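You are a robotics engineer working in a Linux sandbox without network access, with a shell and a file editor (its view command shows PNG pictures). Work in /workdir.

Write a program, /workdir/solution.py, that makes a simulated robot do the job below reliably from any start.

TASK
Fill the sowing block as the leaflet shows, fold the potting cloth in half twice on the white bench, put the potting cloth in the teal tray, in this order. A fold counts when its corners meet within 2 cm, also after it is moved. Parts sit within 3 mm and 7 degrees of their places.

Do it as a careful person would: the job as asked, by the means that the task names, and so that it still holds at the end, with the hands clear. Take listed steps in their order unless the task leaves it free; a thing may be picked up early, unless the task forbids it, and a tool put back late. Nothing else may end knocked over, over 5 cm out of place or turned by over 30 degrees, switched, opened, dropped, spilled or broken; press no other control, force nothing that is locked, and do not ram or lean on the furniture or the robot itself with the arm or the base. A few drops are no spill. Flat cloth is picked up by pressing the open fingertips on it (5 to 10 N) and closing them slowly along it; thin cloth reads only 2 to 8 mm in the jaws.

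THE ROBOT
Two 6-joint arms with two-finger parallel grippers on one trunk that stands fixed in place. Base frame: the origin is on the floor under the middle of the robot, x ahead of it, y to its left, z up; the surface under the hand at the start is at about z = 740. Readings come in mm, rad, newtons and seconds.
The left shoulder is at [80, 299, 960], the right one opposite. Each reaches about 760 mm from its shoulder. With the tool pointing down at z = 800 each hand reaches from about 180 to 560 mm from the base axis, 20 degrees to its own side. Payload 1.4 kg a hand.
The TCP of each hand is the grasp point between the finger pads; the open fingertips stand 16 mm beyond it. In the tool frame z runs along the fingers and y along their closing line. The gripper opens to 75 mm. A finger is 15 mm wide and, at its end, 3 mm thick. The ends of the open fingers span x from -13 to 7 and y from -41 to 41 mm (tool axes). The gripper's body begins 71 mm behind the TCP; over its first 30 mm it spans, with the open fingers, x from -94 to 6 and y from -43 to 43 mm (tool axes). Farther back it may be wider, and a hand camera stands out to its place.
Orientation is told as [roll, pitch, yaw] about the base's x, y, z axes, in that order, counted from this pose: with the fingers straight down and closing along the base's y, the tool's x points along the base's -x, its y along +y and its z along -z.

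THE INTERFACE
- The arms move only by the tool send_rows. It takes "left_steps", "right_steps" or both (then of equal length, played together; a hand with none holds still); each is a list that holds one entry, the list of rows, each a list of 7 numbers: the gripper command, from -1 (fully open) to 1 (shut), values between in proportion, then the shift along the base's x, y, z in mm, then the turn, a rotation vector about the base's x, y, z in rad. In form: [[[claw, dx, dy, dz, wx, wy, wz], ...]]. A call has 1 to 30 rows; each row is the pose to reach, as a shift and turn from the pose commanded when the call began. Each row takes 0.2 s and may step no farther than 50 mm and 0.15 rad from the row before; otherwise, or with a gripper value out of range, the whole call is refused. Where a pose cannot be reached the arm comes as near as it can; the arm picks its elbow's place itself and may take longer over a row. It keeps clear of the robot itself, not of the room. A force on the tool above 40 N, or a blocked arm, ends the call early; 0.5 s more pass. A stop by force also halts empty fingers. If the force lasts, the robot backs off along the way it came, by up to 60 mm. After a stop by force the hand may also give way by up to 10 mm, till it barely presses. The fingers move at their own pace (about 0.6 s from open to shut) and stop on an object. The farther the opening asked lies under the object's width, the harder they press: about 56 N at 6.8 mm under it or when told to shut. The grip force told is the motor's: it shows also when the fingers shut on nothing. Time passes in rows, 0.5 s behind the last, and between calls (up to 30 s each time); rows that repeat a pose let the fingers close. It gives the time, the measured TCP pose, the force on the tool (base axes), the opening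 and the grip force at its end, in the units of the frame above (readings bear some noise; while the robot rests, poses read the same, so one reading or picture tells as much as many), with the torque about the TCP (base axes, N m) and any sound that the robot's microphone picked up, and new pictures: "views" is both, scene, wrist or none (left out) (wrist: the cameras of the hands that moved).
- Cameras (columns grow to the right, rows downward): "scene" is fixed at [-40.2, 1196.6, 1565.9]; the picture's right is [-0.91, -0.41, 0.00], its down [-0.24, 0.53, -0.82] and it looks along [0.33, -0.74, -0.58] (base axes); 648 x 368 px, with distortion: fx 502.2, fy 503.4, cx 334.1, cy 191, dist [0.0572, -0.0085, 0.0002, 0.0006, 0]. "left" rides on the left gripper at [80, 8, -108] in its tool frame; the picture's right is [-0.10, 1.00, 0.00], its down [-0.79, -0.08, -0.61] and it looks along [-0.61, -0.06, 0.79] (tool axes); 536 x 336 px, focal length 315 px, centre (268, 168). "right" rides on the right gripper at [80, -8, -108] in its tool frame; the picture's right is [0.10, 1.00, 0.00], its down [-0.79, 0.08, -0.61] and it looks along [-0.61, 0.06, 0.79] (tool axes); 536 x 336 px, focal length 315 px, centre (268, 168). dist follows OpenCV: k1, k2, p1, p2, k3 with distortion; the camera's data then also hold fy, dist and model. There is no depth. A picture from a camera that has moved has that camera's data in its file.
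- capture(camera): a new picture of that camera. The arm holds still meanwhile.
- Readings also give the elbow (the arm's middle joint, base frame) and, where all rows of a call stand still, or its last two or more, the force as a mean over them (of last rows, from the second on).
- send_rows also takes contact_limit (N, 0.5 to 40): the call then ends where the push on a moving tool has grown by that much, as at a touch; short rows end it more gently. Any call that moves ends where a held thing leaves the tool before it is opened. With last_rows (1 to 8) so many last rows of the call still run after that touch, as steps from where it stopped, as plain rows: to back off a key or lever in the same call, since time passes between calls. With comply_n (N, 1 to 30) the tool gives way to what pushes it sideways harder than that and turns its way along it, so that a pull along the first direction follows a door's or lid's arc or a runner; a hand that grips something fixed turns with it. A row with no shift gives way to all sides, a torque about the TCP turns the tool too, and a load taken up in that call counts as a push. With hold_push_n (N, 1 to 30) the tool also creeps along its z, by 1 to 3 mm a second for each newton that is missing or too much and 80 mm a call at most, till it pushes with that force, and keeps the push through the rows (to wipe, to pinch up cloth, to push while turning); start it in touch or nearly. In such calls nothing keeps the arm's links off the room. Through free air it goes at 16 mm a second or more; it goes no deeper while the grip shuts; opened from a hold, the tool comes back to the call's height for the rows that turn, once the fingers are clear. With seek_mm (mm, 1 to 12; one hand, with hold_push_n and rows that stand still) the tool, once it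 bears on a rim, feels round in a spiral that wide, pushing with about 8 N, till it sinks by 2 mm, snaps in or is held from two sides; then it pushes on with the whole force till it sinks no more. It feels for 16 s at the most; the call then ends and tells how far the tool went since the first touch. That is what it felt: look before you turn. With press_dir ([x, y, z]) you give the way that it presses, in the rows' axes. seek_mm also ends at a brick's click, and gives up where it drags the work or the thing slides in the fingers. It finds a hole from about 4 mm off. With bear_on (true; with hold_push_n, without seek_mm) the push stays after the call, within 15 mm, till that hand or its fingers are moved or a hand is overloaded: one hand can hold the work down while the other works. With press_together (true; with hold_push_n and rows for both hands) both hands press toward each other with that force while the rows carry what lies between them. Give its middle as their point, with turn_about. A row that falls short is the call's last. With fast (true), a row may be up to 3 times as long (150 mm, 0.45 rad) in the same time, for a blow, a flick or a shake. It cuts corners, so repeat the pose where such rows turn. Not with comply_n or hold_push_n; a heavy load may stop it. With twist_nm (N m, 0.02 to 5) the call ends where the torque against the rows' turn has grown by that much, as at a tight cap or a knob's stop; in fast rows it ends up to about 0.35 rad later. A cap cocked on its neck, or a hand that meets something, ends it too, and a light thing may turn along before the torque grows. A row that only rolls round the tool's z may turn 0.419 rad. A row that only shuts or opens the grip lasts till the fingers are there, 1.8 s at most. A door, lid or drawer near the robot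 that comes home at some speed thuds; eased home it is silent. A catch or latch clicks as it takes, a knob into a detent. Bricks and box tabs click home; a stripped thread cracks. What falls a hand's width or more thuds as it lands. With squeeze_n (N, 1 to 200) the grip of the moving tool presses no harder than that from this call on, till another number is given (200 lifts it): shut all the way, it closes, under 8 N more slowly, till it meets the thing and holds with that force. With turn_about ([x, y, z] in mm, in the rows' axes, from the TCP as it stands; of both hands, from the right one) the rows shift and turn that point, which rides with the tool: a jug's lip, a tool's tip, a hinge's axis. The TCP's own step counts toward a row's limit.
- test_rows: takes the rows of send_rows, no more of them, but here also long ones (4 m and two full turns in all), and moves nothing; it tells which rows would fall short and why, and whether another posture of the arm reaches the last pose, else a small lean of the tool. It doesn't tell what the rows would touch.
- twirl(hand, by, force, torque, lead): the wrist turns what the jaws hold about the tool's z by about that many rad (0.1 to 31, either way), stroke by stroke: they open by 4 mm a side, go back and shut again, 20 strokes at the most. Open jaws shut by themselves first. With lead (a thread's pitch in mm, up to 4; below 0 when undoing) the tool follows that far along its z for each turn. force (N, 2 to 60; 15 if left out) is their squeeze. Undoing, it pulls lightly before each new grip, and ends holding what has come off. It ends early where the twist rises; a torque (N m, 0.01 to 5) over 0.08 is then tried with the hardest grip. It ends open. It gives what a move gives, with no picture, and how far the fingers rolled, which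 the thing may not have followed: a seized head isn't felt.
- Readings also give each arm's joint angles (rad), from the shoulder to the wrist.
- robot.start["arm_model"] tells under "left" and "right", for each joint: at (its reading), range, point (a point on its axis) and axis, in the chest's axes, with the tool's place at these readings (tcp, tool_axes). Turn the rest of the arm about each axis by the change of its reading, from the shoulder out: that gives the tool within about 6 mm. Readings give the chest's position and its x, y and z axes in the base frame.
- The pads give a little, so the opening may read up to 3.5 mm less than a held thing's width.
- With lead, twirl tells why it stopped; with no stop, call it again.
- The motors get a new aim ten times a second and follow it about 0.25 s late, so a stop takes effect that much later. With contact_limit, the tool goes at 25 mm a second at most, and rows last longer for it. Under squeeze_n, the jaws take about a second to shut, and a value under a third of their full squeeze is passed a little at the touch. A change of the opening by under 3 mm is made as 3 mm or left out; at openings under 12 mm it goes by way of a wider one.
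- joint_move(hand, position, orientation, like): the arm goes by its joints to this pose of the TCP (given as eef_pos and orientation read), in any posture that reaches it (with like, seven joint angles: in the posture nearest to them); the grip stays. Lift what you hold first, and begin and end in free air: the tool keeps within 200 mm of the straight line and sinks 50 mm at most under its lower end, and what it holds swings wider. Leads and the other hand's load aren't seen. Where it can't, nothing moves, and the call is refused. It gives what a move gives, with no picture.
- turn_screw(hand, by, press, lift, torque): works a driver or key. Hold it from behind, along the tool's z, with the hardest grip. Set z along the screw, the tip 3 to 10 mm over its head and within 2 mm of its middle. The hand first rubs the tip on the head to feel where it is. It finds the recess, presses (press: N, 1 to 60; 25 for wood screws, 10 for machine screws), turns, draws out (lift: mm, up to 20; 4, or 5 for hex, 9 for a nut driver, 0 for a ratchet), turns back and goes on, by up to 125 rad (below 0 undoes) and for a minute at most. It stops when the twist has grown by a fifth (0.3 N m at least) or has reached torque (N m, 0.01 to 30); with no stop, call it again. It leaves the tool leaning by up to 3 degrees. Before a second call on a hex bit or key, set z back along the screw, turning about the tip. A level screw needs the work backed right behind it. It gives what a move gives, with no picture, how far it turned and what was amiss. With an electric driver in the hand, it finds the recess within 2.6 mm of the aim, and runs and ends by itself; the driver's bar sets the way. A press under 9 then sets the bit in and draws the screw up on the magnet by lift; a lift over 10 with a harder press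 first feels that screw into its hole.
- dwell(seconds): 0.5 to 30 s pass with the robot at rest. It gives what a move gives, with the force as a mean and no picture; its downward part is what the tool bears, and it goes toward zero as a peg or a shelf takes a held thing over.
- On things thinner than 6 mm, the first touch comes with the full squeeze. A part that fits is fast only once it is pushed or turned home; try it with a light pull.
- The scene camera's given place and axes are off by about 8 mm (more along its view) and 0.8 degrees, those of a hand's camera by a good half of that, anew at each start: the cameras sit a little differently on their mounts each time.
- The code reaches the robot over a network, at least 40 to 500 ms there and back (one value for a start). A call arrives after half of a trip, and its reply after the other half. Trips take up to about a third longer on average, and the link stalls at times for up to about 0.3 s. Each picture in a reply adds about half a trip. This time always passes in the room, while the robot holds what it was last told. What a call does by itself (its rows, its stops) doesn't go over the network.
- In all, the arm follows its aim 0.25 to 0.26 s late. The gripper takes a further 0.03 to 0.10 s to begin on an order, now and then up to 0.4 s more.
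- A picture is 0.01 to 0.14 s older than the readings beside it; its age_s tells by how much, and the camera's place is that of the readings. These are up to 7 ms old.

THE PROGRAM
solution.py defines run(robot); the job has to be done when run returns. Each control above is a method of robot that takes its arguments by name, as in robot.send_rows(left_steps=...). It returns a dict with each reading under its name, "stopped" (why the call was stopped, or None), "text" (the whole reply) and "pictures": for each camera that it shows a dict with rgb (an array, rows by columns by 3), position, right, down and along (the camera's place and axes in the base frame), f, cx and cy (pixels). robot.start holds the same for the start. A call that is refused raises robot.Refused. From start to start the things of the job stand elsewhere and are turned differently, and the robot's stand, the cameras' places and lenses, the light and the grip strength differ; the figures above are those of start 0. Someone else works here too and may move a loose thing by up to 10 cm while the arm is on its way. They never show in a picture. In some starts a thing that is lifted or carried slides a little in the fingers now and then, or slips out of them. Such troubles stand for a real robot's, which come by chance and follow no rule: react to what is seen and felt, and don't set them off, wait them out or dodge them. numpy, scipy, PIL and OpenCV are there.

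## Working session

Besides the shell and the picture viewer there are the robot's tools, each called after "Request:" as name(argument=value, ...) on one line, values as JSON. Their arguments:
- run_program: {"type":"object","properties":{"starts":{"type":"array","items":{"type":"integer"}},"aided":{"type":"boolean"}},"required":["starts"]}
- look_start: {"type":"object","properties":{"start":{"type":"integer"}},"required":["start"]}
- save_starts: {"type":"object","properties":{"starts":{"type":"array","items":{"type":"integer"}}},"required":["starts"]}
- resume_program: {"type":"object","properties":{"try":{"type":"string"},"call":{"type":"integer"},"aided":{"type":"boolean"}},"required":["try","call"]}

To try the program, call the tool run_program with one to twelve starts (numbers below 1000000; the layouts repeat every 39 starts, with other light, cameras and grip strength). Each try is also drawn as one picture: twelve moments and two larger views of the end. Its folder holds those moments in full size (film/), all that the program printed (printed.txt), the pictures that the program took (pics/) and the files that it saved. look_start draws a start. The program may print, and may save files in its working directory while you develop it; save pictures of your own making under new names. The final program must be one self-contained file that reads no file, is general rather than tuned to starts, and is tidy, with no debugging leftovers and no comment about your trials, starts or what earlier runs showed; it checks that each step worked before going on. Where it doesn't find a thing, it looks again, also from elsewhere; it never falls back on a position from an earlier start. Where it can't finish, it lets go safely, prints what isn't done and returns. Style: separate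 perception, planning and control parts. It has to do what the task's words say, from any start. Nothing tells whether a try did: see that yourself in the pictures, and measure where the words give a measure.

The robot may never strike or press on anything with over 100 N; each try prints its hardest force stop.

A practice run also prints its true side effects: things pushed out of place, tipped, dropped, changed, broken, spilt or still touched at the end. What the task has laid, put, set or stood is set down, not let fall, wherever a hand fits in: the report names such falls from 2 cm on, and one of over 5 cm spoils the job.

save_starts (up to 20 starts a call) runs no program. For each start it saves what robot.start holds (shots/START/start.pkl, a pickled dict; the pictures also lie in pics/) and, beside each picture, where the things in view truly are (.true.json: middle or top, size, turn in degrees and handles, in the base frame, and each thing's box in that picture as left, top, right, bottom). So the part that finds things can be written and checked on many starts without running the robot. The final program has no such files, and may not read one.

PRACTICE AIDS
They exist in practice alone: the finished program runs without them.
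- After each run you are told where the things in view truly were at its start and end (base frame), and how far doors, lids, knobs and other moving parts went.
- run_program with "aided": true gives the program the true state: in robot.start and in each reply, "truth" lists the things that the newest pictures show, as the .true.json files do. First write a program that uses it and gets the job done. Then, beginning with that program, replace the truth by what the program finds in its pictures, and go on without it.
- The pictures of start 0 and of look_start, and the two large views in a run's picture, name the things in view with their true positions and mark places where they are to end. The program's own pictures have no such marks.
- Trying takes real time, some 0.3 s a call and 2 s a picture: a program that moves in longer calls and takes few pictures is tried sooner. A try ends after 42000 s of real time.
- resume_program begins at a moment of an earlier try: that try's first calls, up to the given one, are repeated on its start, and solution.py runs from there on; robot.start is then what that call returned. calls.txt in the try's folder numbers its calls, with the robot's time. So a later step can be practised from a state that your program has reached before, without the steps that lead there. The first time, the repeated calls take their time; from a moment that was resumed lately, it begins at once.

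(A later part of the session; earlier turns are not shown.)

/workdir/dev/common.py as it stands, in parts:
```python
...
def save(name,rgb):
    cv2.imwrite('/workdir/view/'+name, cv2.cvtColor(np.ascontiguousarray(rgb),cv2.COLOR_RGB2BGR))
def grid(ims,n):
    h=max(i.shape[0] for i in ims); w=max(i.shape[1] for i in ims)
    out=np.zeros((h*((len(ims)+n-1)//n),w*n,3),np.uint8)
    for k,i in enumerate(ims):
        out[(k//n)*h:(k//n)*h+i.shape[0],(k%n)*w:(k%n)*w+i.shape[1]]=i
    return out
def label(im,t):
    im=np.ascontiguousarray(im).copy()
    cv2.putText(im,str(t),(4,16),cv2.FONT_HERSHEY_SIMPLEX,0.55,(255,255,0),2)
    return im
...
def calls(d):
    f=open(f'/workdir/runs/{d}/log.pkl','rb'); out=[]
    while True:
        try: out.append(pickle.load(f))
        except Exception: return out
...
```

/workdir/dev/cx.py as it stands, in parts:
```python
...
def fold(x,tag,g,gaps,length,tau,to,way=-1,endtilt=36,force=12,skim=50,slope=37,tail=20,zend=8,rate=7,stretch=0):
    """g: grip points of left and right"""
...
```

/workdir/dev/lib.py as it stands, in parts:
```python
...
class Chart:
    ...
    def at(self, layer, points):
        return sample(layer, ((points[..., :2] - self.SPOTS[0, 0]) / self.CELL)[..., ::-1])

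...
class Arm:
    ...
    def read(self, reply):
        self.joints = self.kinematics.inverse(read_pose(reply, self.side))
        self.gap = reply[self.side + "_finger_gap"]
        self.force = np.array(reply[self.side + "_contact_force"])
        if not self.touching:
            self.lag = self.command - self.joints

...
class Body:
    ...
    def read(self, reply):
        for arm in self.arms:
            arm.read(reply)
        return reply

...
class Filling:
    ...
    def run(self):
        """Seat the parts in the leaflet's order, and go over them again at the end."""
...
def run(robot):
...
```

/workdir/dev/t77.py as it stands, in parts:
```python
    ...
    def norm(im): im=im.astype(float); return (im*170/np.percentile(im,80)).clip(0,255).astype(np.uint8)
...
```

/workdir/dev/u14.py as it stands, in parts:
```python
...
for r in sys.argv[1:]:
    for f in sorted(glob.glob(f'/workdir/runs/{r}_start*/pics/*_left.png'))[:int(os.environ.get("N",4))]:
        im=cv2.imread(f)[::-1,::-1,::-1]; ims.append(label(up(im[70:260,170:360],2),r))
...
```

View /workdir/runs/117_start273/m0138_part.jpg

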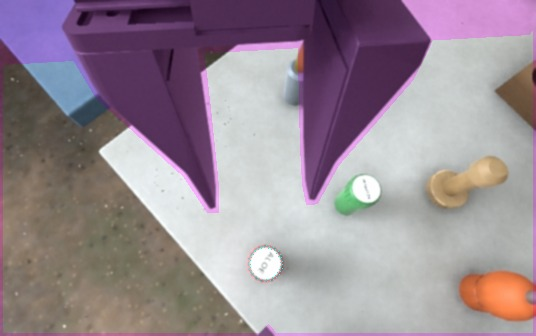

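```bash
cd /workdir/dev; python3 u12.py 117; grep -h "SHOT fold\|SHOT setback\|SHOT tray\|SHOT gripped" ../runs/117_start288/log.txt | cut -c1-140 | head -14
```

```text
117_start274 pressz 1.6 x-25.1 z1.9 F3.1 g42.0 | x11.7 z3.7 F2.1 g0.0 | x11.7 z3.7 F2.4 g0.0
117_start274 pressz 1.6 x-18.8 z2.1 F2.8 g42.3 | x15.1 z3.5 F2.6 g0.0 | x15.1 z3.5 F2.9 g0.0
117_start274 pressz 1.6 x-11.4 z2.0 F2.6 g41.6 | x16.5 z3.0 F2.0 g0.0 | x16.5 z3.0 F1.9 g0.0
117_start274 pressz 1.6 x-2.1 z1.7 F2.3 g42.0 | x20.6 z8.9 F5.0 g2.4 | x20.6 z8.9 F4.8 g2.4
117_start278 pressz 2.0 x-27.9 z0.9 F1.7 g42.2 | x11.7 z5.8 F2.5 g3.0 | x11.7 z5.7 F1.7 g3.0
117_start279 pressz 1.2 x-28.4 z2.7 F0.0 g42.0 | x10.2 z2.7 F1.7 g0.0 | x10.2 z2.6 F0.1 g0.0
117_start279 pressz 1.2 x-18.0 z0.8 F2.9 g40.8 | x12.0 z2.0 F2.9 g11.4 | x17.3 z6.4 F3.1 g2.9
117_start280 pressz 0.3 x-26.1 z1.5 F1.6 g42.8 | x14.3 z5.3 F1.4 g2.0 | x15.2 z6.5 F3.7 g1.4
117_start282 pressz 0.9 x-30.3 z2.0 F-0.3 g43.2 | x12.3 z7.0 F1.1 g3.1 | x13.2 z7.9 F2.6 g2.4
117_start283 pressz -0.2 x-26.8 z1.9 F1.2 g41.9 | x11.0 z6.6 F2.0 g2.6 | x11.6 z8.2 F1.7 g1.8
117_start287 pressz 0.6 x-27.2 z1.5 F1.2 g41.9 | x10.2 z2.9 F1.3 g0.0 | x10.2 z2.9 F1.8 g0.0
117_start287 pressz 0.6 x-20.2 z1.3 F2.3 g41.6 | x13.2 z2.7 F1.8 g0.0 | x13.2 z2.7 F2.0 g0.0
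117_start287 pressz 0.6 x-12.1 z1.5 F1.6 g42.2 | x18.0 z3.3 F2.0 g0.0 | x18.0 z3.3 F2.7 g0.0
117_start287 pressz 0.6 x-5.0 z1.6 F-1.0 g42.1 | x17.8 z2.9 F0.6 g0.0 | x17.8 z2.9 F1.9 g0.0
117_start287 pressz 0.6 x2.5 z2.8 F-0.3 g41.8 | x20.2 z6.2 F3.5 g8.6 | x21.5 z8.3 F2.6 g1.9
117_start288 pressz 1.6 x-30.3 z2.2 F2.6 g42.2 | x7.4 z3.9 F1.7 g0.6 | x7.4 z3.9 F1.7 g0.6
117_start288 pressz 1.6 x-21.0 z2.1 F-0.8 g41.9 | x12.0 z3.9 F0.6 g0.0 | x12.0 z3.9 F0.8 g0.0
117_start288 pressz 1.6 x-13.2 z3.4 F-0.4 g41.9 | x15.3 z4.7 F1.7 g0.0 | x15.3 z4.7 F2.0 g0.0
117_start288 pressz 1.6 x-6.7 z2.1 F1.3 g41.9 | x14.5 z4.5 F1.8 g0.0 | x14.5 z4.5 F2.0 g0.0
117_start288 pressz 1.6 x2.8 z3.4 F0.6 g42.2 | x18.2 z5.3 F1.1 g0.0 | x18.2 z5.3 F0.7 g0.0
117_start288 pressz 1.6 x1.8 z2.7 F0.0 g41.9 | x16.9 z4.4 F2.2 g0.0 | x16.9 z4.4 F3.1 g0.0
117_start288 pressz 1.6 x0.9 z2.7 F1.2 g42.2 | x16.0 z4.9 F2.0 g0.0 | x16.0 z4.9 F2.3 g0.0
117_start288 pressz 1.6 x2.1 z2.7 F0.9 g41.9 | x16.9 z4.7 F1.5 g0.0 | x16.9 z4.7 F2.0 g0.0
117_start288 pressz 1.6 x-1.5 z2.3 F1.9 g42.2 | x14.3 z5.3 F1.3 g0.0 | x14.3 z5.3 F0.9 g0.0
117_start291 pressz 1.3 x-28.9 z1.4 F2.5 g41.6 | x7.0 z2.2 F1.3 g0.0 | x7.1 z2.2 F1.2 g0.0
117_start291 pressz 1.3 x-20.2 z1.5 F3.0 g41.9 | x13.1 z2.5 F2.9 g0.0 | x13.1 z2.8 F2.9 g0.0
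117_start291 pressz 1.3 x-11.3 z1.5 F1.3 g42.2 | x15.1 z2.7 F4.1 g9.3 | x19.7 z7.0 F2.8 g2.6
117_start293 pressz 0.2 x-25.2 z1.9 F0.0 g40.6 | x11.0 z2.5 F3.5 g4.4 | x14.7 z5.4 F4.2 g3.2
117_start301 pressz 1.0 x-30.1 z2.4 F2.1 g41.9 | x9.9 z7.4 F1.5 g3.4 | x9.9 z7.4 F3.7 g3.4
[499 918s] SHOT fold 498 469,103,1 454,-221,1 458,-224,2 462,98,3 top 18 g 25.4 0.0
[588 1117s] SHOT fold 587 431,-49,14 439,-52,1 442,-48,2 434,-58,14 top 27 g 30.1 0.0
[668 1292s] SHOT setback 667 534,-85,14 538,-77,1 535,-74,2 544,-83,13 top 29 g 73.2 0.6
[699 1350s] SHOT setback 698 535,-81,14 539,-74,1 536,-71,3 545,-79,13 top 29 g 73.2 0.0
[732 1411s] SHOT setback 731 535,-78,14 540,-71,1 536,-68,3 546,-76,13 top 29 g 73.2 0.0
[765 1470s] SHOT setback 764 536,-75,14 540,-68,1 537,-65,3 546,-74,13 top 29 g 73.2 0.0
[797 1530s] SHOT setback 796 537,-70,14 541,-63,1 537,-60,3 547,-68,13 top 29 g 73.2 0.0
[828 1588s] SHOT setback 827 536,-66,14 540,-59,1 537,-56,3 547,-64,13 top 29 g 73.2 0.0
[859 1646s] SHOT setback 858 537,-63,14 541,-56,1 537,-53,3 547,-61,13 top 29 g 73.2 0.0
[891 1704s] SHOT setback 890 537,-58,14 541,-51,1 538,-49,3 547,-56,13 top 29 g 73.2 0.0
[922 1760s] SHOT setback 921 537,-57,14 541,-50,1 537,-47,3 547,-54,13 top 29 g 73.2 0.0
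```

```bash
cd /workdir/dev; cat u15.py; cat rect.py | head -60; cat off.py | head -40; ls ../runs/117_start288/pics | tail -5; grep "SHOT beak" ../runs/117_start288/log.txt | cut -c1-60
```

```text
"""u15.py tag side RUN_N ... : wrist close-ups at a shot"""
from common import *; import sys,glob,re
tags,side=sys.argv[1].split(','),sys.argv[2]; ims=[]
for tag in tags:
  for a in sys.argv[3:]:
    d='/workdir/runs/'+a.replace('_','_start'); log=open(d+'/log.txt').read(); n=int(re.search(rf'SHOT {tag} (\d+)',log)[1])
    caps=[int(l.split()[0]) for l in open(d+'/calls.txt') if 'capture' in l]; pics=[f for f in sorted(glob.glob(d+'/pics/*.png')) if '/000_' not in f]
    k=min(range(len(caps)),key=lambda i:abs(caps[i]-n)); f=next(f for f in pics[k:] if side in f)
    im=cv2.imread(f)[::-1,::-1,::-1]; ims.append(label(up(im[50:260,150:380],2),a+tag))
save('a.png',grid(ims,len(sys.argv)-3))
"""helpers: views of a run before a tag, rectified"""
from common import *; import re,sys,glob,os
os.chdir('/tmp'); sys.path.insert(0,'/workdir/dev'); from lib import *
def runviews(run,tag,k=-1,count=3):
    run=run.replace('_','_start'); d='/workdir/runs/'+run; log=open(d+'/log.txt').read(); L=calls(run); cal=pickle.load(open(d+'/cal.pkl','rb'))
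    m=list(re.finditer(rf'SHOT {tag} (\d+) (\S+ \S+ \S+ \S+)[^\n]*\n[^\n]*RESULT (\w) \w+ \d+ at (\S+) (\S+) (\S+)',log))[k]
    n=int(m[1]); C=np.array([c.split(',') for c in m[2].split()],float)+[0,0,740]; F=frame_at([float(m[4]),float(m[5])],float(m[6])*DEG); V=[]
    for i in range(n,0,-1):
        if L[i][0]=='capture' and L[i][1]['camera']!='scene':
            s=L[i][1]['camera']; rig=Rig(cal.get('start') or L[0][2],s); rig.errors,rig.mount=cal['rigs'][s]; r=next(x[2] for x in L[i::-1] if s+'_eef_pos' in x[2])
            p=L[i][2]['pictures'][s]
            V.append((View(p,rig,rig.kinematics.inverse(read_pose(r,s)),r[s+'_finger_gap']),p['rgb']))
            if len(V)==count: break
    return V,F,C
def rectify(view,rgb,F,lo,hi,z=0,k=2):
    X,Y=np.meshgrid(np.arange(lo[0],hi[0],1/k),np.arange(hi[1],lo[1],-1/k)); P=apply(F,np.dstack([X,Y,X*0+z])); px=view.project(P).astype(np.float32)
    return cv2.remap(rgb,px[...,0],px[...,1],cv2.INTER_CUBIC)
if __name__=='__main__':
    ims=[]
    for run in sys.argv[1].split(','):
        V,F,C=runviews(run,sys.argv[2],int(sys.argv[3]) if len(sys.argv)>3 else -1)
        for v,rgb in V:
            im=rectify(v,rgb,F,(20,-120),(120,120),2,2); c=apply(np.linalg.inv(F),v.camera[:3,3])
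            for g in range(0,480,40): im[g,::4]=255
            for g in range(0,200,40): im[::4,g]=255
            ims.append(label(im,run[4:]+' %d,%d,%d'%tuple(c)))
    save('a.png',grid(ims,9))
"""offline helpers: from off import *"""
import os,sys,glob,subprocess
_c=os.getcwd(); os.makedirs('/tmp/off',exist_ok=True); os.chdir('/tmp/off')
exec(''.join(open(f).read() for f in sorted(glob.glob('/workdir/src/*.py')))+open('/workdir/dev/devhead.py').read())
os.chdir(_c)
from common import load,truth,save,grid,label,up,calls
say=print
mark=lambda *a,**k:None
def rundir(n,s=None): return sorted(os.path.basename(d) for d in glob.glob(f'/workdir/runs/{int(n):03d}_start{"*" if s is None else s}'))
class Fake:
    def __init__(s,start): s.start=start
def replay(run):
    """-> workplace, views (each with .rgb,.n,.side,.truth)"""
    L=calls(run); W=Workplace(Fake(L[0][2])); W.fit_mounts(); T={}
    p=f'/workdir/runs/{run}/cal.pkl'
    if os.path.exists(p):
        c=pickle.load(open(p,'rb')); W.block=c['block']
        for a in W.body.arms:
            a.rig.mount=c['rigs'][a.side][1]
            if len(c['rigs'][a.side][0])==22: a.rig.errors=c['rigs'][a.side][0]
    V=[]
    for i,(n,k,r) in enumerate(L):
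        if 'left_eef_pos' in r: W.body.read(r)
        for t in r.get('truth',[]): T[t['name']]=t
        if n=='capture' and k['camera']!='scene':
            a=getattr(W,k['camera']); v=View(r['pictures'][a.side],a.rig,a.joints,a.gap); v.rgb=r['pictures'][a.side]['rgb']; v.n=i; v.side=a.side; v.truth=dict(T); V.append(v)
    W.T=T
    return W,V
def draw(v,pts=(),col=(0,255,255),k=1,im=None,mask=False):
    if im is None:
        im=v.rgb.copy()
        if mask: im[v.free<.5]=(im[v.free<.5]*[1.,.5,1.]+[40,0,40]).clip(0,255)
        im=up(im,k)
    if len(pts):
        for u in (v.project(np.array(pts))+.5)*k:
            if 0<=u[0]<im.shape[1] and 0<=u[1]<im.shape[0]: im[int(u[1]),int(u[0])]=col
    return im
def flip(im): return np.ascontiguousarray(im[::-1,::-1])
def blockpts(v,B): return apply(B,Block.outline(apply(np.linalg.inv(B),v.camera[:3,3]))[0])
986_right.png
989_right.json
989_right.png
992_right.json
992_right.png
[665 1287s] SHOT beak 665 535,-87,14 538,-78,1 535,-75,2 544
[696 1346s] SHOT beak 696 534,-85,14 538,-77,1 535,-74,2 544
[729 1406s] SHOT beak 729 535,-82,14 539,-74,1 536,-71,3 545
[762 1465s] SHOT beak 762 535,-78,14 540,-71,1 536,-68,3 546
[794 1525s] SHOT beak 794 536,-75,14 540,-68,1 537,-65,3 546
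[825 1583s] SHOT beak 825 537,-70,14 541,-63,1 537,-60,2 547
[856 1641s] SHOT beak 856 537,-67,14 540,-60,1 537,-57,3 546
[888 1699s] SHOT beak 888 537,-63,14 540,-56,1 537,-54,3 547
[919 1755s] SHOT beak 919 537,-59,14 541,-52,1 537,-49,3 547
```

```bash
cd /workdir/dev; cat > u16.py <<'E'
"""u16.py RUN_N call ... : the last wrist picture(s) at or before calls"""
from common import *; import sys
ims=[]
for a in sys.argv[1:]:
    run,*ns=a.split(':'); L=calls(run.replace('_','_start'))
    for n in map(int,ns):
        for i in range(n,0,-1):
            if L[i][0]=='capture':
                s=L[i][1]['camera']; ims.append(label(cv2.resize(np.ascontiguousarray(L[i][2]['pictures'][s]['rgb']),(536,336)),f'{run} {i}')); break
save('a.png',grid(ims,3))
E
sed -n 640,670p ../runs/117_start288/calls.txt | cut -c1-60; python3 u16.py 117_288:665:651:648:645:696:590
```

```text
640 1238.0 s send_rows
641 1240.5 s send_rows
642 1244.4 s send_rows
643 1245.8 s dwell
644 1246.1 s capture
645 1252.7 s send_rows
646 1254.0 s dwell
647 1254.3 s capture
648 1256.7 s send_rows
649 1258.0 s dwell
650 1258.3 s capture
651 1260.9 s send_rows
652 1262.2 s dwell
653 1262.5 s capture
654 1266.7 s send_rows
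655 1268.0 s dwell
656 1268.3 s capture
657 1272.5 s send_rows
658 1273.8 s dwell
659 1274.1 s capture
660 1280.0 s send_rows
661 1281.9 s send_rows
662 1283.2 s dwell
663 1283.5 s capture
664 1285.6 s send_rows
665 1286.8 s send_rows
666 1290.4 s send_rows
667 1291.6 s send_rows
668 1291.9 s capture
669 1293.1 s send_rows
670 1294.5 s send_rows
```

View /workdir/view/a.png

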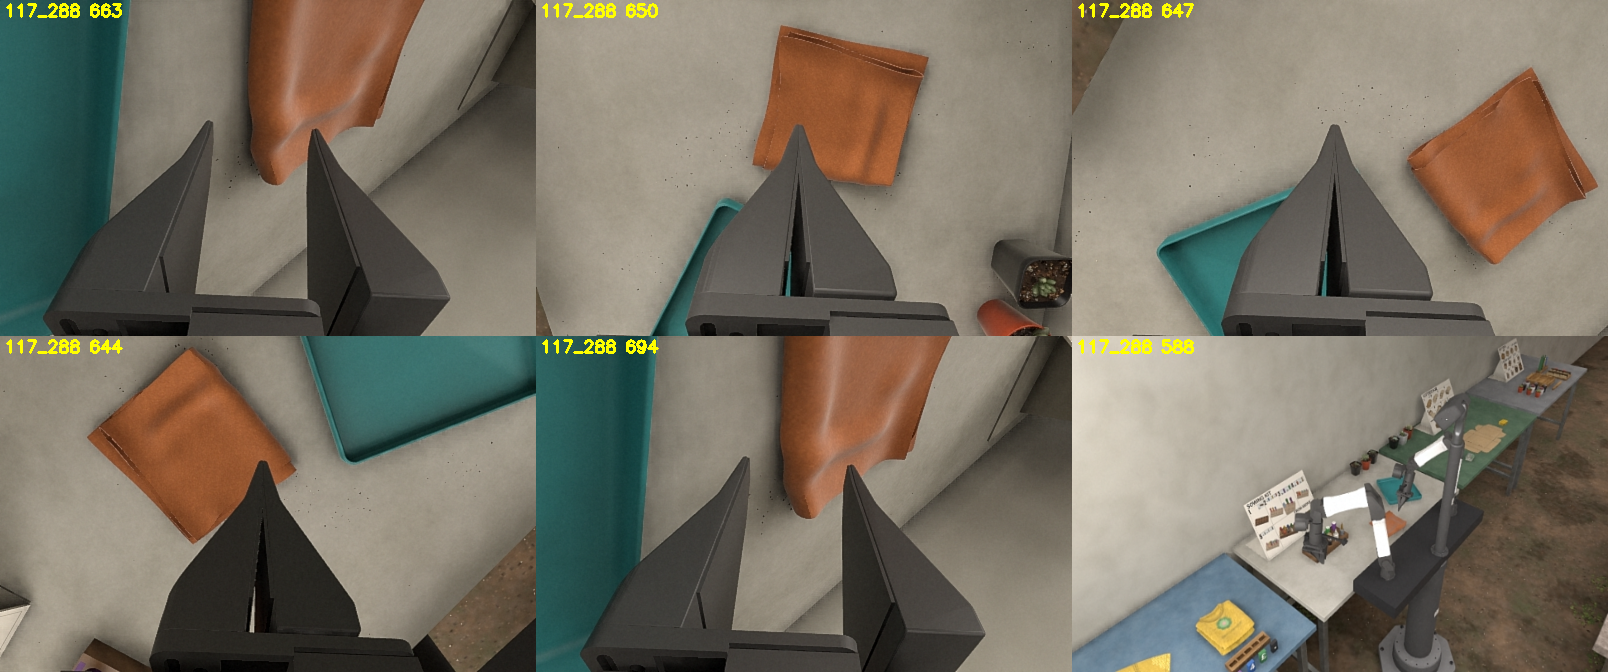

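```bash
cd /workdir/dev; cat > u17.py <<'E'
"""u17.py RUNS: fold state, number of hauls, end state"""
import re,sys,glob,numpy as np
def rel(line):
    D=np.array([p.split(',') for p in line.split('|')[1].split()],float); return D
for r in sys.argv[1:]:
  for d in sorted(glob.glob(f'/workdir/runs/{r}_start*')):
    try: log=open(d+'/log.txt').read()
    except: continue
    f=re.findall(r'RESULT P fold (\d+) at[^\n]*',log); F=re.findall(r'RESULT P fold[^\n]*',log)
    if not F: continue
    D=rel(F[0]); n=len(re.findall('SHOT-? beak',log)); top=re.findall(r'SHOT fold[^\n]*top (\d+)',log)[-1]
    P=re.findall(r'RESULT P (?:slid|fold)[^\n]*',log.split('SHOT beak')[0]); S=rel(P[-1])
    T=re.findall(r'RESULT P tray[^\n]*',log); e=re.findall(r'SHOT patted \d+ (\S+ \S+ \S+ \S+)',log)
    s=lambda D:' '.join('%3d,%3d'%tuple(D[i]-D[1]) for i in (0,3,2))
    m=''
    if e:
        C=np.array([c.split(',') for c in e[0].split()],float); m='%d'%max(np.linalg.norm(a-b) for a in C for b in C)
    print(d[14:].replace('start',''),'top',top,'c1x %d'%D[1,0],s(D),'|',s(S),'| n',n,'|',s(rel(T[-1])) if T else '','|',m)
E
python3 u17.py 095 096 100 105 117
```

```text
095_41 top 28 c1x 70   1,  8   5,  1   3,  5 |  -5, 10   4,  1   1,  5 | n 1 |   1, 11   6,  2   4,  4 | 16
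095_66 top 30 c1x 66  -8,  6  12, -6   2,  3 |  -8,  6  13, -6   3,  3 | n 1 |  -3,  8  12, -5   2,  4 | 20
095_68 top 31 c1x 68   4,  1   7, -3   3,  2 |   3,  1   6, -4   3,  2 | n 1 |   4,  3   6, -3   3,  2 | 14
095_73 top 29 c1x 75  -9, 14  -1,  4  -1,  8 | -10, 15  -1,  4  -1,  9 | n 1 |  -5, 14   2,  3   1,  7 | 20
095_74 top 40 c1x 71   3,  4   6, -3   1,  4 |   3,  5   7, -1   1,  5 | n 1 |   0,  7   6, -3   3,  3 | 16
095_75 top 33 c1x 69   8, -2  10, -4   3,  3 |   2,  4   9, -4   3,  3 | n 1 |   4,  6  10, -4   4,  3 | 15
095_76 top 29 c1x 68   3,  4   7, -3   3,  2 |  -2,  8   6, -4   2,  2 | n 1 |   2,  9   9, -2   4,  2 | 16
095_77 top 38 c1x 46 -85,-83  25, 10  17, 12 | -79,-80  24,  9  17, 12 | n 1 |  41, -9  32, 13  19, 13 | 42
095_82 top 28 c1x 65   4,  3  10, -1   6,  3 |   4,  4  10, -1   6,  2 | n 1 |   3,  5  11, -3   5,  1 | 14
095_84 top 26 c1x 66   7,  5  13, -5   1,  3 |   6,  5  12, -4   1,  3 | n 1 |   7,  8  11, -4   2,  3 | 16
095_85 top 42 c1x 69   4,  7   5,  0   4,  2 |   2,  9   4,  1   4,  3 | n 1 |   2, 11   5,  1   5,  2 | 17
095_88 top 28 c1x 77 -15, 30  -2, 19  -3, 16 | -18, 32  -1, 20  -3, 17 | n 2 |  -6, 30  14, 17  -6, 17 | 31
096_117 top 43 c1x 62   5,-12  12, -7   2,  2 |  -7, -5  -8,-13   2, -4 | n 1 |  -2, -5  -7,-13   0, -2 | 23
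096_119 top 45 c1x 70   4, -6   6, -8   4,  2 |  -1, -2   5, -8   4,  3 | n 1 |   4, -2   8, -8   5,  1 | 15
096_126 top 33 c1x 55  22,  2  24, -3   0,  5 |  21,  4  24, -2   0,  5 | n 6 |  | 
096_127 top 45 c1x 73   1,  1   3, -9   4,  3 |   1,  2   2, -8   4,  3 | n 1 |   3,  5   5, -7   4,  2 | 16
096_135 top 30 c1x 72   0, -4   5, -9   4,  1 |   1, -5   5,-10   4,  0 | n 1 |   3, -3   7,-10   4,  0 | 13
096_141 top 33 c1x 75  -1, -2   2, -6   0,  4 |  -1, -1   2, -6   1,  5 | n 1 |   3,  0   5, -7   2,  4 | 14
096_143 top 26 c1x 71  -9, 17   2,  5  -5, 12 | -10, 17   2,  4  -4, 11 | n 1 |  -7, 22   2,  8  -6, 14 | 24
096_144 top 45 c1x 69   5,  0   6, -6   4,  3 |   4, -1   5, -7   5,  3 | n 1 |   5,  3   6, -5   5,  3 | 15
096_151 top 34 c1x 69   4, -3   5, -7   3,  2 |   1, -3   4, -8   3,  2 | n 3 |   2,  0   6, -8   3,  1 | 14
096_155 top 44 c1x 70   4,  7   4, -2   2,  4 |   2,  6   3, -2   1,  4 | n 1 |   2,  8   5, -2   2,  3 | 16
100_145 top 27 c1x 76 -17, 12  -6, -1  -3,  7 | -16, 13  -5, -2  -1,  7 | n 4 | -32, 19 -18,  2   1,  7 | 39
100_156 top 33 c1x 71   1,  1   3, -8   4,  2 |  -1,  2   1, -9   3,  2 | n 1 |   2,  4   4, -6   4,  2 | 15
100_157 top 26 c1x 77 -15, 16 -13, -1  -7, 15 | -15, 16 -13, -1  -8, 14 | n 5 | -72, 40 -36,  2 -27, 16 | 82
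100_165 top 25 c1x 74   0, -1   4, -5   3,  3 |  -1, -1   4, -6   3,  3 | n 1 |   7,  1  10, -5   5,  1 | 15
100_176 top 27 c1x 72   1,  1   2, -5   3,  3 |   0,  1   2, -5   3,  3 | n 2 |   3,  2   4, -4   4,  2 | 13
100_177 top 27 c1x 70   3,  0   5,-11   3,  3 |   3,  0   4,-11   2,  3 | n 1 |   5,  2   6, -9   4,  3 | 17
100_180 top 24 c1x 72   2, -2   4, -6   5,  2 |  -1,  1   4, -7   5,  2 | n 1 |   4,  2   8, -6   6,  1 | 14
100_182 top 32 c1x 62   5,  0  10,-10   2,  2 |   3,  2   8, -9   0,  2 | n 1 |   6,  2   9, -9   3,  2 | 19
100_183 top 31 c1x 68   5,  0   6, -7   7,  0 |   4,  0   5, -8   7, -1 | n 1 |   7,  3   8, -7   7, -1 | 17
105_0 top 27 c1x 76 -13,  7   1,  7  -7, 16 | -13,  8   1,  7  -8, 15 | n 4 | -31, 22  -2,  9  -6, 16 | 39
105_1 top 25 c1x 61   3, -4  12, -8   3,  2 |   1, -3  11, -9   3,  1 | n 1 |   5,  0  10, -8   4,  1 | 18
105_10 top 46 c1x 66   2, -8  13,-11   3,  2 |   0, -7  12,-12   4,  1 | n 1 |   6, -6  14,-13   4,  1 | 23
105_14 top 23 c1x 72   3,-19   9,-13   0,  1 |  -7, -6   8,-12   0,  1 | n 1 |   0, -4  12,-13   2,  0 | 22
105_15 top 25 c1x 72   3, -3   7, -6   4,  2 |   3, -3   7, -7   5,  2 | n 1 |   6,  0   9, -6   5,  1 | 15
105_18 top 28 c1x 74   1, -2   5, -2   5,  3 |  -1, -2   3, -3   4,  2 | n 2 |   6,  3   9, -1   6,  1 | 16
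105_20 top 26 c1x 80 -11, 19  -3,  7 -17, 27 | -12, 19  -2,  8 -17, 27 | n 2 |  -2, 20  12,  5 -18, 26 | 39
105_21 top 24 c1x 71   3,  1   5, -4   4,  3 |   4,  1   5, -4   4,  2 | n 1 |   6,  3   8, -2   5,  3 | 14
105_5 top 29 c1x 72   0, -5   5, -6   5,  3 |   1, -5   5, -4   5,  3 | n 1 |   3,  0   8, -2   5,  4 | 13
105_7 top 26 c1x 63  10, -3  12, -2   4,  5 |   9, -4  11, -4   3,  5 | n 1 |  15,  1  22, -5   4,  5 | 23
105_9 top 24 c1x 69   5, -3   7, -8   4,  2 |   4, -3   7, -9   3,  1 | n 1 |   6,  0   8, -8   5,  2 | 16
117_274 top 32 c1x 79 -21, 21  -5, 13 -10, 16 | -23, 24  -6, 13  -9, 16 | n 4 | -33, 27  -4, 13  -9, 16 | 43
117_278 top 31 c1x 75  -9, -3  -1, -5   2,  5 |  -8, -3  -1, -4   2,  5 | n 1 |   2, -1   6, -5   5,  3 | 16
117_279 top 31 c1x 74  -7,  4   1,  2   6,  3 |  -8,  4   0,  2   5,  3 | n 2 | -20,  9  -4,  0   2,  3 | 27
117_280 top 27 c1x 84 -11, 23  -6, 17  -9, 23 | -13, 21  -6, 16  -9, 21 | n 1 | -11, 26  -2, 18 -10, 22 | 29
117_282 top 30 c1x 73   1, -2   4, -3   4,  2 |   1, -2   3, -3   4,  2 | n 1 |   4,  1   5, -1   3,  2 | 14
117_283 top 29 c1x 73  -8, -1   4,  0   7,  2 |  -9, -1   4, -1   6,  1 | n 1 |  -6,  2   6,  2   6,  2 | 18
117_287 top 33 c1x 77 -13,  5  -5, -4   3,  1 | -14,  9  -5, -4   3,  2 | n 5 | -57, 14 -12,-18   2,  1 | 61
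117_288 top 27 c1x 77  -8,  2  -4, -7   2,  5 | -10,  1  -4, -7   2,  4 | n 9 |  | 
117_291 top 27 c1x 76  -3,  2   1, -3   2,  3 |  -4,  2  -1, -2   1,  2 | n 3 | -26, 13  -3, -4   1,  1 | 31
117_293 top 33 c1x 70   3,  1   4, -3   3,  2 |   1,  4   4, -2   5,  2 | n 1 |   2,  5   5, -3   5,  1 | 14
117_301 top 23 c1x 75 -12, -4  -1, -8   5,  1 | -12, -3   0, -8   6,  0 | n 1 | -24,  0 -11, -6   4,  2 | 29
```

```bash
cd /workdir; ls dev | grep src_; grep -n -i "hold" dev/src_066/46_folds.py dev/src_066/78_fold.py | cut -c1-200
```

```text
src_058
src_060
src_065
src_066
src_067
src_068
src_084
src_095
src_096
src_100
src_116
src_before_flip
dev/src_066/46_folds.py:83:class Hold:
dev/src_066/46_folds.py:448:        """For the packet as it lies, with the other hand's hold on its corners during the grip."""
dev/src_066/46_folds.py:451:        self.hold = Hold(self.site, self.helper, corners, self.rig, self.tools(self.values)[:self.RAISED])
dev/src_066/46_folds.py:452:        return max(strain, self.hold.plan([6, 4]))
dev/src_066/78_fold.py:6:    HOLDING = 0.7
dev/src_066/78_fold.py:76:        if min(arm.gap for arm in self.arms) < self.HOLDING:
dev/src_066/78_fold.py:98:        raise Failure("the hands do not get hold of the open cloth")
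dev/src_066/78_fold.py:112:        if min(arm.gap for arm in self.arms) < self.HOLDING:
dev/src_066/78_fold.py:144:        raise Failure("the hands do not get hold of the once folded cloth")
dev/src_066/78_fold.py:148:        (helper, arm), tools, hold = self.arms, haul.tools(haul.values), haul.hold.tools(haul.hold.values)
dev/src_066/78_fold.py:149:        if not self.hover({helper: hold, arm: tools}, [Hold.GAP, haul.GAP]):
dev/src_066/78_fold.py:151:        holding = Press.onto(self.body, {helper: hold[Hold.ON]}, Hold.FORCE)
dev/src_066/78_fold.py:160:        holding.ease()
dev/src_066/78_fold.py:174:            say('haul',round(strain,1),np.round(haul.values/np.r_[1,1,DEG,1,[DEG]*5]).astype(int).tolist(),np.round(haul.hold.values/[1,1,DEG,DEG,DEG]))  # DEV
```

```bash
cd /workdir/dev; cat ../src/60_control.py; cat p1.py cw.py mkat.py mkres.py
```

```text
# ======================================================================================================
# Control
# ======================================================================================================

class Arm:
    """One arm's readings and commands. The command leads the wanted joints by the lag that friction causes.

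    The load is a list of hulls in the tool frame.
    """

    FRICTION = np.array([1.5, 4.0, 2.0, 0.7, 1.0, 1.2]) / 1000
    STIFFNESS = np.array([80.0, 80.0, 80.0, 12.0, 12.0, 12.0]) * 1000

    def __init__(self, start, side):
        self.side, self.rig = side, Rig(start, side)
        self.kinematics = self.rig.kinematics
        self.touching = True
        self.read(start)
        self.take_stock()
        self.opening, self.load = self.gap, []

    def read(self, reply):
        self.joints = self.kinematics.inverse(read_pose(reply, self.side))
        self.gap = reply[self.side + "_finger_gap"]
        self.force = np.array(reply[self.side + "_contact_force"])
        if not self.touching:
            self.lag = self.command - self.joints

    def take_stock(self):
        """Go on from where the arm stands, as the robot does after a call that ended early."""
        self.command, self.lag, self.drift = self.joints, np.zeros(6), np.zeros(6)

    @property
    def pose(self):
        return self.rig.tool(self.joints)

    @property
    def balls(self):
        return arm_balls(self.kinematics, self.joints)

    @property
    def wanted(self):
        return self.command - self.lag

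    @property
    def goal(self):
        return self.rig.tool(self.wanted)

    def bearing(self, joints, force):
        """How far the soft joints must be led past their values for the fingertips to press down with a force."""
        def height(values):
            return apply(self.kinematics.forward(values), Hand.TIP * UP)[..., 2]

        return force * (height(joints)[..., None] - height(joints[..., None, :] + 1e-4 * np.eye(6))) / 1e-4 / self.STIFFNESS

    def rows(self, commands, gaps):
        origin = self.kinematics.forward(self.command)
        return [[float(np.clip(1 - 2 * gap / Hand.OPEN, -1, 1)), *map(float, twist_between(origin, pose))]
                for pose, gap in zip(self.kinematics.forward(commands), gaps)]


class Body:
    """Moves the arms and takes their pictures."""

    def __init__(self, robot):
        self.robot = robot
        self.left, self.right = self.arms = Arm(robot.start, "left"), Arm(robot.start, "right")

    def other(self, arm):
        return self.right if arm is self.left else self.left

    def read(self, reply):
        for arm in self.arms:
            arm.read(reply)
        return reply

    @staticmethod
    def in_rows(ways):
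        """The ways at one length, with joint values put in where a step is too long for a row."""
        count = max(len(way) for way in ways.values())
        full = np.array([np.r_[[arm.wanted], way, np.repeat(way[-1:], count - len(way), 0)] for arm, way in ways.items()])
        poses = np.array([arm.kinematics.forward(way + arm.lag) for arm, way in zip(ways, full)])
        steps = twist_between(poses[:, :-1].reshape(-1, 4, 4), poses[:, 1:].reshape(-1, 4, 4)).reshape(len(ways), count, 2, 3)
        parts = (np.linalg.norm(steps, axis=3) / [44, 0.135]).max((0, 2)).astype(int) + 1
        full = np.concatenate([np.linspace(full[:, k], full[:, k + 1], part + 1)[1:] for k, part in enumerate(parts)])
        ways = {arm: full[:, k] for k, arm in enumerate(ways)}
        return (ways, count) if len(full) == count else Body.in_rows(ways)

    def play(self, ways, gaps=None, rest=0, touching=False, **options):
        """Lead arms through wanted joint values while their fingers go evenly to new gaps.

        Tells whether all rows ran. In free air the lag is measured anew at the end.
        """
        ways, count = self.in_rows(ways)
        tracks = {}
        for arm, way in ways.items():
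            way = np.r_[way, np.repeat(way[-1:], rest, 0)]
            ahead = way[np.minimum(np.arange(len(way)) + 1, len(way) - 1)] - np.r_[[arm.wanted], way[:-1]]
            lags = []
            for step in ahead:
                drift = np.where(np.abs(step) > 0.0004, np.sign(step), arm.drift)
                arm.lag, arm.drift = arm.lag + arm.FRICTION * (drift - arm.drift), drift
                lags.append(arm.lag)
            gap = (gaps or {}).get(arm, arm.opening)
            tracks[arm] = way + lags, np.interp(np.arange(1, len(way) + 1), [0, count], [arm.opening, gap])
        for first in range(0, count + rest, 30):
            part = {arm: (commands[first:first + 30], widths[first:first + 30]) for arm, (commands, widths) in tracks.items()}
            steps = {arm.side + "_steps": [arm.rows(*part[arm])] for arm in part}
            reply = self.robot.send_rows(views="none", **steps, **options)
            for arm, (commands, widths) in part.items():
                arm.command, arm.opening, arm.touching = commands[-1], widths[-1], touching
            self.read(reply)
            if reply["stopped"] or "out of reach" in reply["text"]:
                for arm in part:
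                    arm.take_stock()
                return False
        return True

    def allows(self, arm, poses):
        """Whether the robot finds these tool poses within its reach and clear of itself."""
        rows = arm.rows(arm.rig.joints_for(poses), [arm.opening] * len(poses))
        return "short" not in self.robot.test_rows(**{arm.side + "_steps": [rows]})["text"]

    def follow_all(self, courses, step=30.0, gaps=None, **options):
        """Move tools in straight lines through equally many poses each, in step with each other."""
        stops = np.array([[arm.goal, *poses] for arm, poses in courses.items()])
        lines = np.concatenate([poses_between(stops[:, k], stops[:, k + 1], step) for k in range(stops.shape[1] - 1)])
        return self.play({arm: arm.rig.joints_for(lines[:, k]) for k, arm in enumerate(courses)}, gaps, **options)

    def follow(self, arm, poses, step=30.0, **options):
        return self.follow_all({arm: poses}, step, **options)

    def travel(self, arm, joints, gap=None):
        """Go from one raised posture to another."""
        if np.abs(joints - arm.wanted).max() < 0.02 and gap in (None, arm.opening):
            return True
        way = high_way(arm.kinematics, arm.wanted, joints, arm.load, self.other(arm).balls)
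        return self.play({arm: way}, None if gap is None else {arm: gap}, rest=1)

    def settle(self, arm, pose, point, across=0.6, upright=2.0, tries=6):
        """Correct the arm till a point that rides with the tool is where the pose puts it; tells whether it is.

        Small level misses are left to the wrist, whose friction throws the tool off least.
        """
        for _ in range(tries):
            miss = apply(arm.pose, point) - apply(pose, point)
            say('   settle',miss,twist_between(pose,arm.pose)[3:]/DEG)  # DEV
            if np.hypot(*miss[:2]) < across and abs(miss[2]) < upright:
                return True
            steps = np.eye(6)[3:5] * 0.001
            slopes = (apply(arm.rig.tool(arm.joints + steps), point) - apply(arm.pose, point)).T
            turns = np.linalg.solve(slopes[:2], -0.85 * miss[:2])
            if abs(miss[2] + slopes[2] @ turns) < upright and np.abs(turns).max() < 25:
                self.play({arm: (arm.wanted + turns @ steps)[None]}, rest=1)
            else:
                self.follow(arm, [nudged(arm.pose, 0.8 * twist_between(arm.pose, pose))], 3.0, rest=1)
        return False

    def grip(self, arm, gap, force=200):
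        """Open or shut the fingers, and tell the gap that they reach."""
        self.play({arm: arm.wanted[None]}, {arm: gap}, rest=1, touching=True, squeeze_n=force)
        return arm.gap

    def look(self, arm):
        """A picture taken at rest."""
        for _ in range(3):
            before = arm.pose
            self.read(self.robot.dwell(seconds=0.5))
            if np.abs(twist_between(before, arm.pose) * [1, 1, 1, 150, 150, 150]).max() < 1.0:
                break
        other = [centre + radius * grid_of(*[[-1, 1]] * 3) for centre, radius in zip(*self.other(arm).balls)]
        return View(self.robot.capture(camera=arm.side)["pictures"][arm.side], arm.rig, arm.joints, arm.gap, arm.load, other)
def run(robot):
    F=setup(robot); T=F.robot.T; F.workplace.places={}; L,R=F.arms; B=F.body
    F.watch.edge=EDGE; F.watch.tray=Trace(Tray.OUTER,frame_at(TRAY,TRAY[2]*DEG),np.zeros(20))
    F.cloth=Trace(KIND,frame_at(AT,AT[2]*DEG),np.array(OFFS)); vary(F)
    try:
        if KIND is Cloth.STRIP: F.fold_again()
        if REST: F.put_away()
    except Exception: say('RESULT FAILED',traceback.format_exc()[-300:]); SHOT('end')
FARM={16:(309.1,319.4),55:(306.4,332.4),94:(301.1,256.2),133:(279.7,277.1),172:(293.9,264.8),211:(303.7,253.7),250:(324.6,272.0)}
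ints=lambda a:' '.join('%d'%round(v) if v==v else '-' for v in np.ravel(a))
def setup(robot):
    global SHOT
    robot,W=begin(robot); F=Folding(W); T=robot.T; F.robot=robot
    F.number=next((k for k,v in FARM.items() if np.abs(np.array(robot.start['left_eef_pos'][:2])-v).max()<1.5),W.number)
    W.places={p:pose_of([*T[p.name]['centre'][:2],BENCH]) for p in PARTS if p.name in T}; init=Site.__init__
    def site(s,*a):
        init(s,*a); s.boxes['block']=(s.boxes['block'][0],np.r_[Block.HALF,15]); s.boxes.update({p.name:(P,np.array([16,16,80])) for p,P in W.places.items() if P[1,3]<260})
    Site.__init__=site
    def shot(tag):
        W.body.read(robot.dwell(seconds=.5)); robot.capture(camera='scene'); t=T['potting cloth']; C=np.array(t['own_corners']); n=_CLOCK[0]
        if tag in('gathered','pinched','hang','laid','gripped','in','beak','under','over','press','push'):
            for a in W.body.arms: robot.capture(camera=a.side)
        say('SHOT',tag,n,' '.join('%d,%d,%d'%tuple(c-[0,0,740]) for c in C),'top',int(t['top_z']-740),'g',W.left.gap,W.right.gap)
        if tag in('start','slid','fold','tray'):
            c=F.cloth; D=apply(np.linalg.inv(c.frame),C)[:,:2]; kind={Cloth.OPEN:'O',Cloth.STRIP:'S',Cloth.PACKET:'P'}[c.outline]
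            d=lambda i,j:np.linalg.norm(C[i]-C[j]); sp=0 if kind=='O' else max(d(0,3),d(1,2)) if kind=='S' else max(d(i,j) for i in range(4) for j in range(4))
            say('RESULT',kind,tag,round(sp),'at',ints(place_of(c.frame)/[1,1,DEG]),'|',' '.join('%d,%d'%tuple(np.round(p)) for p in D)); say('OFFS',kind,' | '.join(map(ints,c.offsets.reshape(4,5))))
    SHOT=shot; return F
def run(robot):
    F=setup(robot); v=dict(V.get(F.number,{})); say('RESULT',v); vary(F,v)
    try: F.fold_once(); F.fold_again(); F.put_away()
    except Exception: say('RESULT FAILED',traceback.format_exc()[-300:]); SHOT('end')
"""mkat.py 096_126 call: state of the cloth at that call -> atdata.py"""
import sys,re,pickle
run,n=sys.argv[1].split('_'); call=int(sys.argv[2])
log=''.join(l for l in open(f'/workdir/runs/{run}_start{n}/log.txt') if re.match(r'\[\d+ ',l) and int(l[1:].split()[0])<=call+1 and ('SHOT' not in l))
g=lambda w:[float(x) for x in re.findall(rf'search {w} \(array\(\[(.*?)\]',log)[-1].split(',')]
k,o=re.findall(r'OFFS (\w) (.*)',log)[-1]
open('atdata.py','w').write(f"EDGE={max(160,pickle.load(open('layouts.pkl','rb'))[int(n)%39]['edge'])}; TRAY={g('teal tray')}; AT={g('potting cloth')}; KIND=Cloth.{dict(S='STRIP',P='PACKET',O='OPEN')[k]}; OFFS=[{','.join('np.nan' if x=='-' else x+'.' for x in o.replace('|','').split())}]\nREST=True\ndef vary(F): pass\n")
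"""mkres.py 084_69: dev/resdata.py with resume(robot) -> recorder, workplace"""
import sys,pickle,os,numpy as np
run,n=sys.argv[1].split('_'); d=f'/workdir/runs/{run}_start{n}'; c=pickle.load(open(d+'/cal.pkl','rb'))
st=c.get('start') or pickle.load(open(f'/workdir/shots/{n}/start.pkl','rb'))
def plain(x):
    if isinstance(x,dict): return {k:plain(v) for k,v in x.items() if k not in('rgb','text','truth')}
    if isinstance(x,(list,tuple)): return [plain(v) for v in x]
    return x.tolist() if hasattr(x,'tolist') else x
open('/workdir/dev/resdata.py','w').write('START='+repr(plain(st))+'\nCAL='+repr(plain({k:c[k] for k in('block','rigs')}))+'''
def begin(robot):
    robot=Recorder(robot); st=dict(START); r=robot.dwell(seconds=.5); st.update({k:v for k,v in r.items() if k!='pictures'})
    for p in st['pictures'].values(): p['rgb']=np.full((336,536,3),128,np.uint8)
    robot.start=START; W=Workplace(robot); W.block=np.array(CAL['block']); W.number=None
    for a in W.body.arms:
        a.rig.errors,a.rig.mount=map(np.array,CAL['rigs'][a.side]); a.read(r); a.take_stock(); a.opening=a.gap
    return robot,W
''')
```

```bash
cd /workdir/dev; cat t74.py t95.py
```

```text
"""t74.py RUNS : where the left fingers stood relative to the true corners at the first flip press, and the outcome"""
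from common import *; import re,sys,glob,os
os.chdir('/tmp'); sys.path.insert(0,'/workdir/dev'); from lib import *
rows=[]
for R in sys.argv[1].split(','):
  for d in sorted(glob.glob(f'/workdir/runs/{R}_start*')):
    run=d.split('/')[-1]; log=open(d+'/log.txt').read()
    if 'SHOT press' not in log or 'SHOT pinched' not in log: continue
    L=calls(run); cal=pickle.load(open(d+'/cal.pkl','rb')); rig=Rig(cal.get('start') or L[0][2],'left'); rig.errors,rig.mount=cal['rigs']['left']
    a=int(re.search(r'SHOT press (\d+)',log).group(1)); b=int(re.search(r'SHOT pinched (\d+)',log).group(1))
    def C(i):
        while True:
            t=[x for x in L[i][2].get('truth',[]) if x['name']=='potting cloth']
            if t: return np.array(t[0]['own_corners'])
            i-=1
    r=L[a-1][2]; T=rig.tool(rig.kinematics.inverse(read_pose(r,'left'))); g=r['left_finger_gap']; c=C(a); e=C(b)
    u=(c[1]-c[0])*[1,1,0]; u/=np.linalg.norm(u); v=np.cross(UP,u); A=np.array([u,v,UP])
    tips=apply(T,np.array([[0,s*g/2,16] for s in(1,-1)])); tips=tips[np.argsort(tips@u)]
    o,i0,i3=A@(tips[0]-c[0]),A@(tips[1]-c[0]),A@(tips[1]-c[3]); D=A@((e[1]-e[2])-(c[1]-c[2])); z=(e[0]-e[3])
    pin=re.findall(r'pinch (?:l |\[)([\d.]+)',log[log.index('SHOT press'):log.index('SHOT pinched')])
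    rows.append((i3[0],f'{run:13s} out {o[0]:5.1f} in0 {i0[0]:4.1f},{i0[1]:5.1f} in3 {i3[0]:4.1f},{i3[1]:5.1f} dz {tips[1][2]-tips[0][2]:4.1f} z03 {(c[0]-c[3])[2]:3.0f}| D {D[0]:3.0f},{D[1]:3.0f} z {z[2]:3.0f} {" ".join(pin)}'))
for k,t in sorted(rows): print(t)
"""flip modes from log.txt: stagger, c3 over c0, far-end shift D, result"""
import re,sys,glob,numpy as np
rows=[]
for R in sys.argv[1].split(','):
  for d in sorted(glob.glob(f'/workdir/runs/{R}_start*'),key=lambda d:int(d.split('start')[-1])):
    log=open(d+'/log.txt').read(); m=re.search(r'SHOT press (\d+) (\S+ \S+ \S+ \S+).*?SHOT pinched (\d+) (\S+ \S+ \S+ \S+).*?SHOT fold \d+ (\S+ \S+ \S+ \S+)[^\n]*\n[^\n]*RESULT P fold (\d+) at \S+ \S+ (\S+)',log,re.S)
    if not m: continue
    P=lambda s:np.array([c.split(',') for c in s.split()],float); A,B,E=P(m[2]),P(m[4]),P(m[5])
    Rz=lambda a:np.array([[np.cos(a),-np.sin(a),0],[np.sin(a),np.cos(a),0],[0,0,1]]); u=A[1]-A[0]; Q=Rz(np.arctan2(u[1],u[0])); A,B=A@Q,B@Q; E=E@Rz(np.radians(float(m[7])))
    g=re.findall(r'pinch \[(.*?)\]',m[0]); f=lambda v:','.join('%d'%round(x) for x in v); D=(B[1]-B[2])-(A[1]-A[2])
    rows.append(((B[3]-B[0])[2]>15,int(m[6]),f"{R}/{d.split('start')[-1]} s{f((A[3]-A[0])[:2])} z{(B[3]-B[0])[2]:.0f} D{f(D[:2])} ={m[6]} {f(E[0]-E[1])} {f(E[3]-E[1])} "+'>'.join('/'.join('%.0f'%float(y) for y in x.split(', ')) for x in g)))
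print('\n'.join(r[2] for r in (sorted(rows) if len(sys.argv)<3 else rows)))
```

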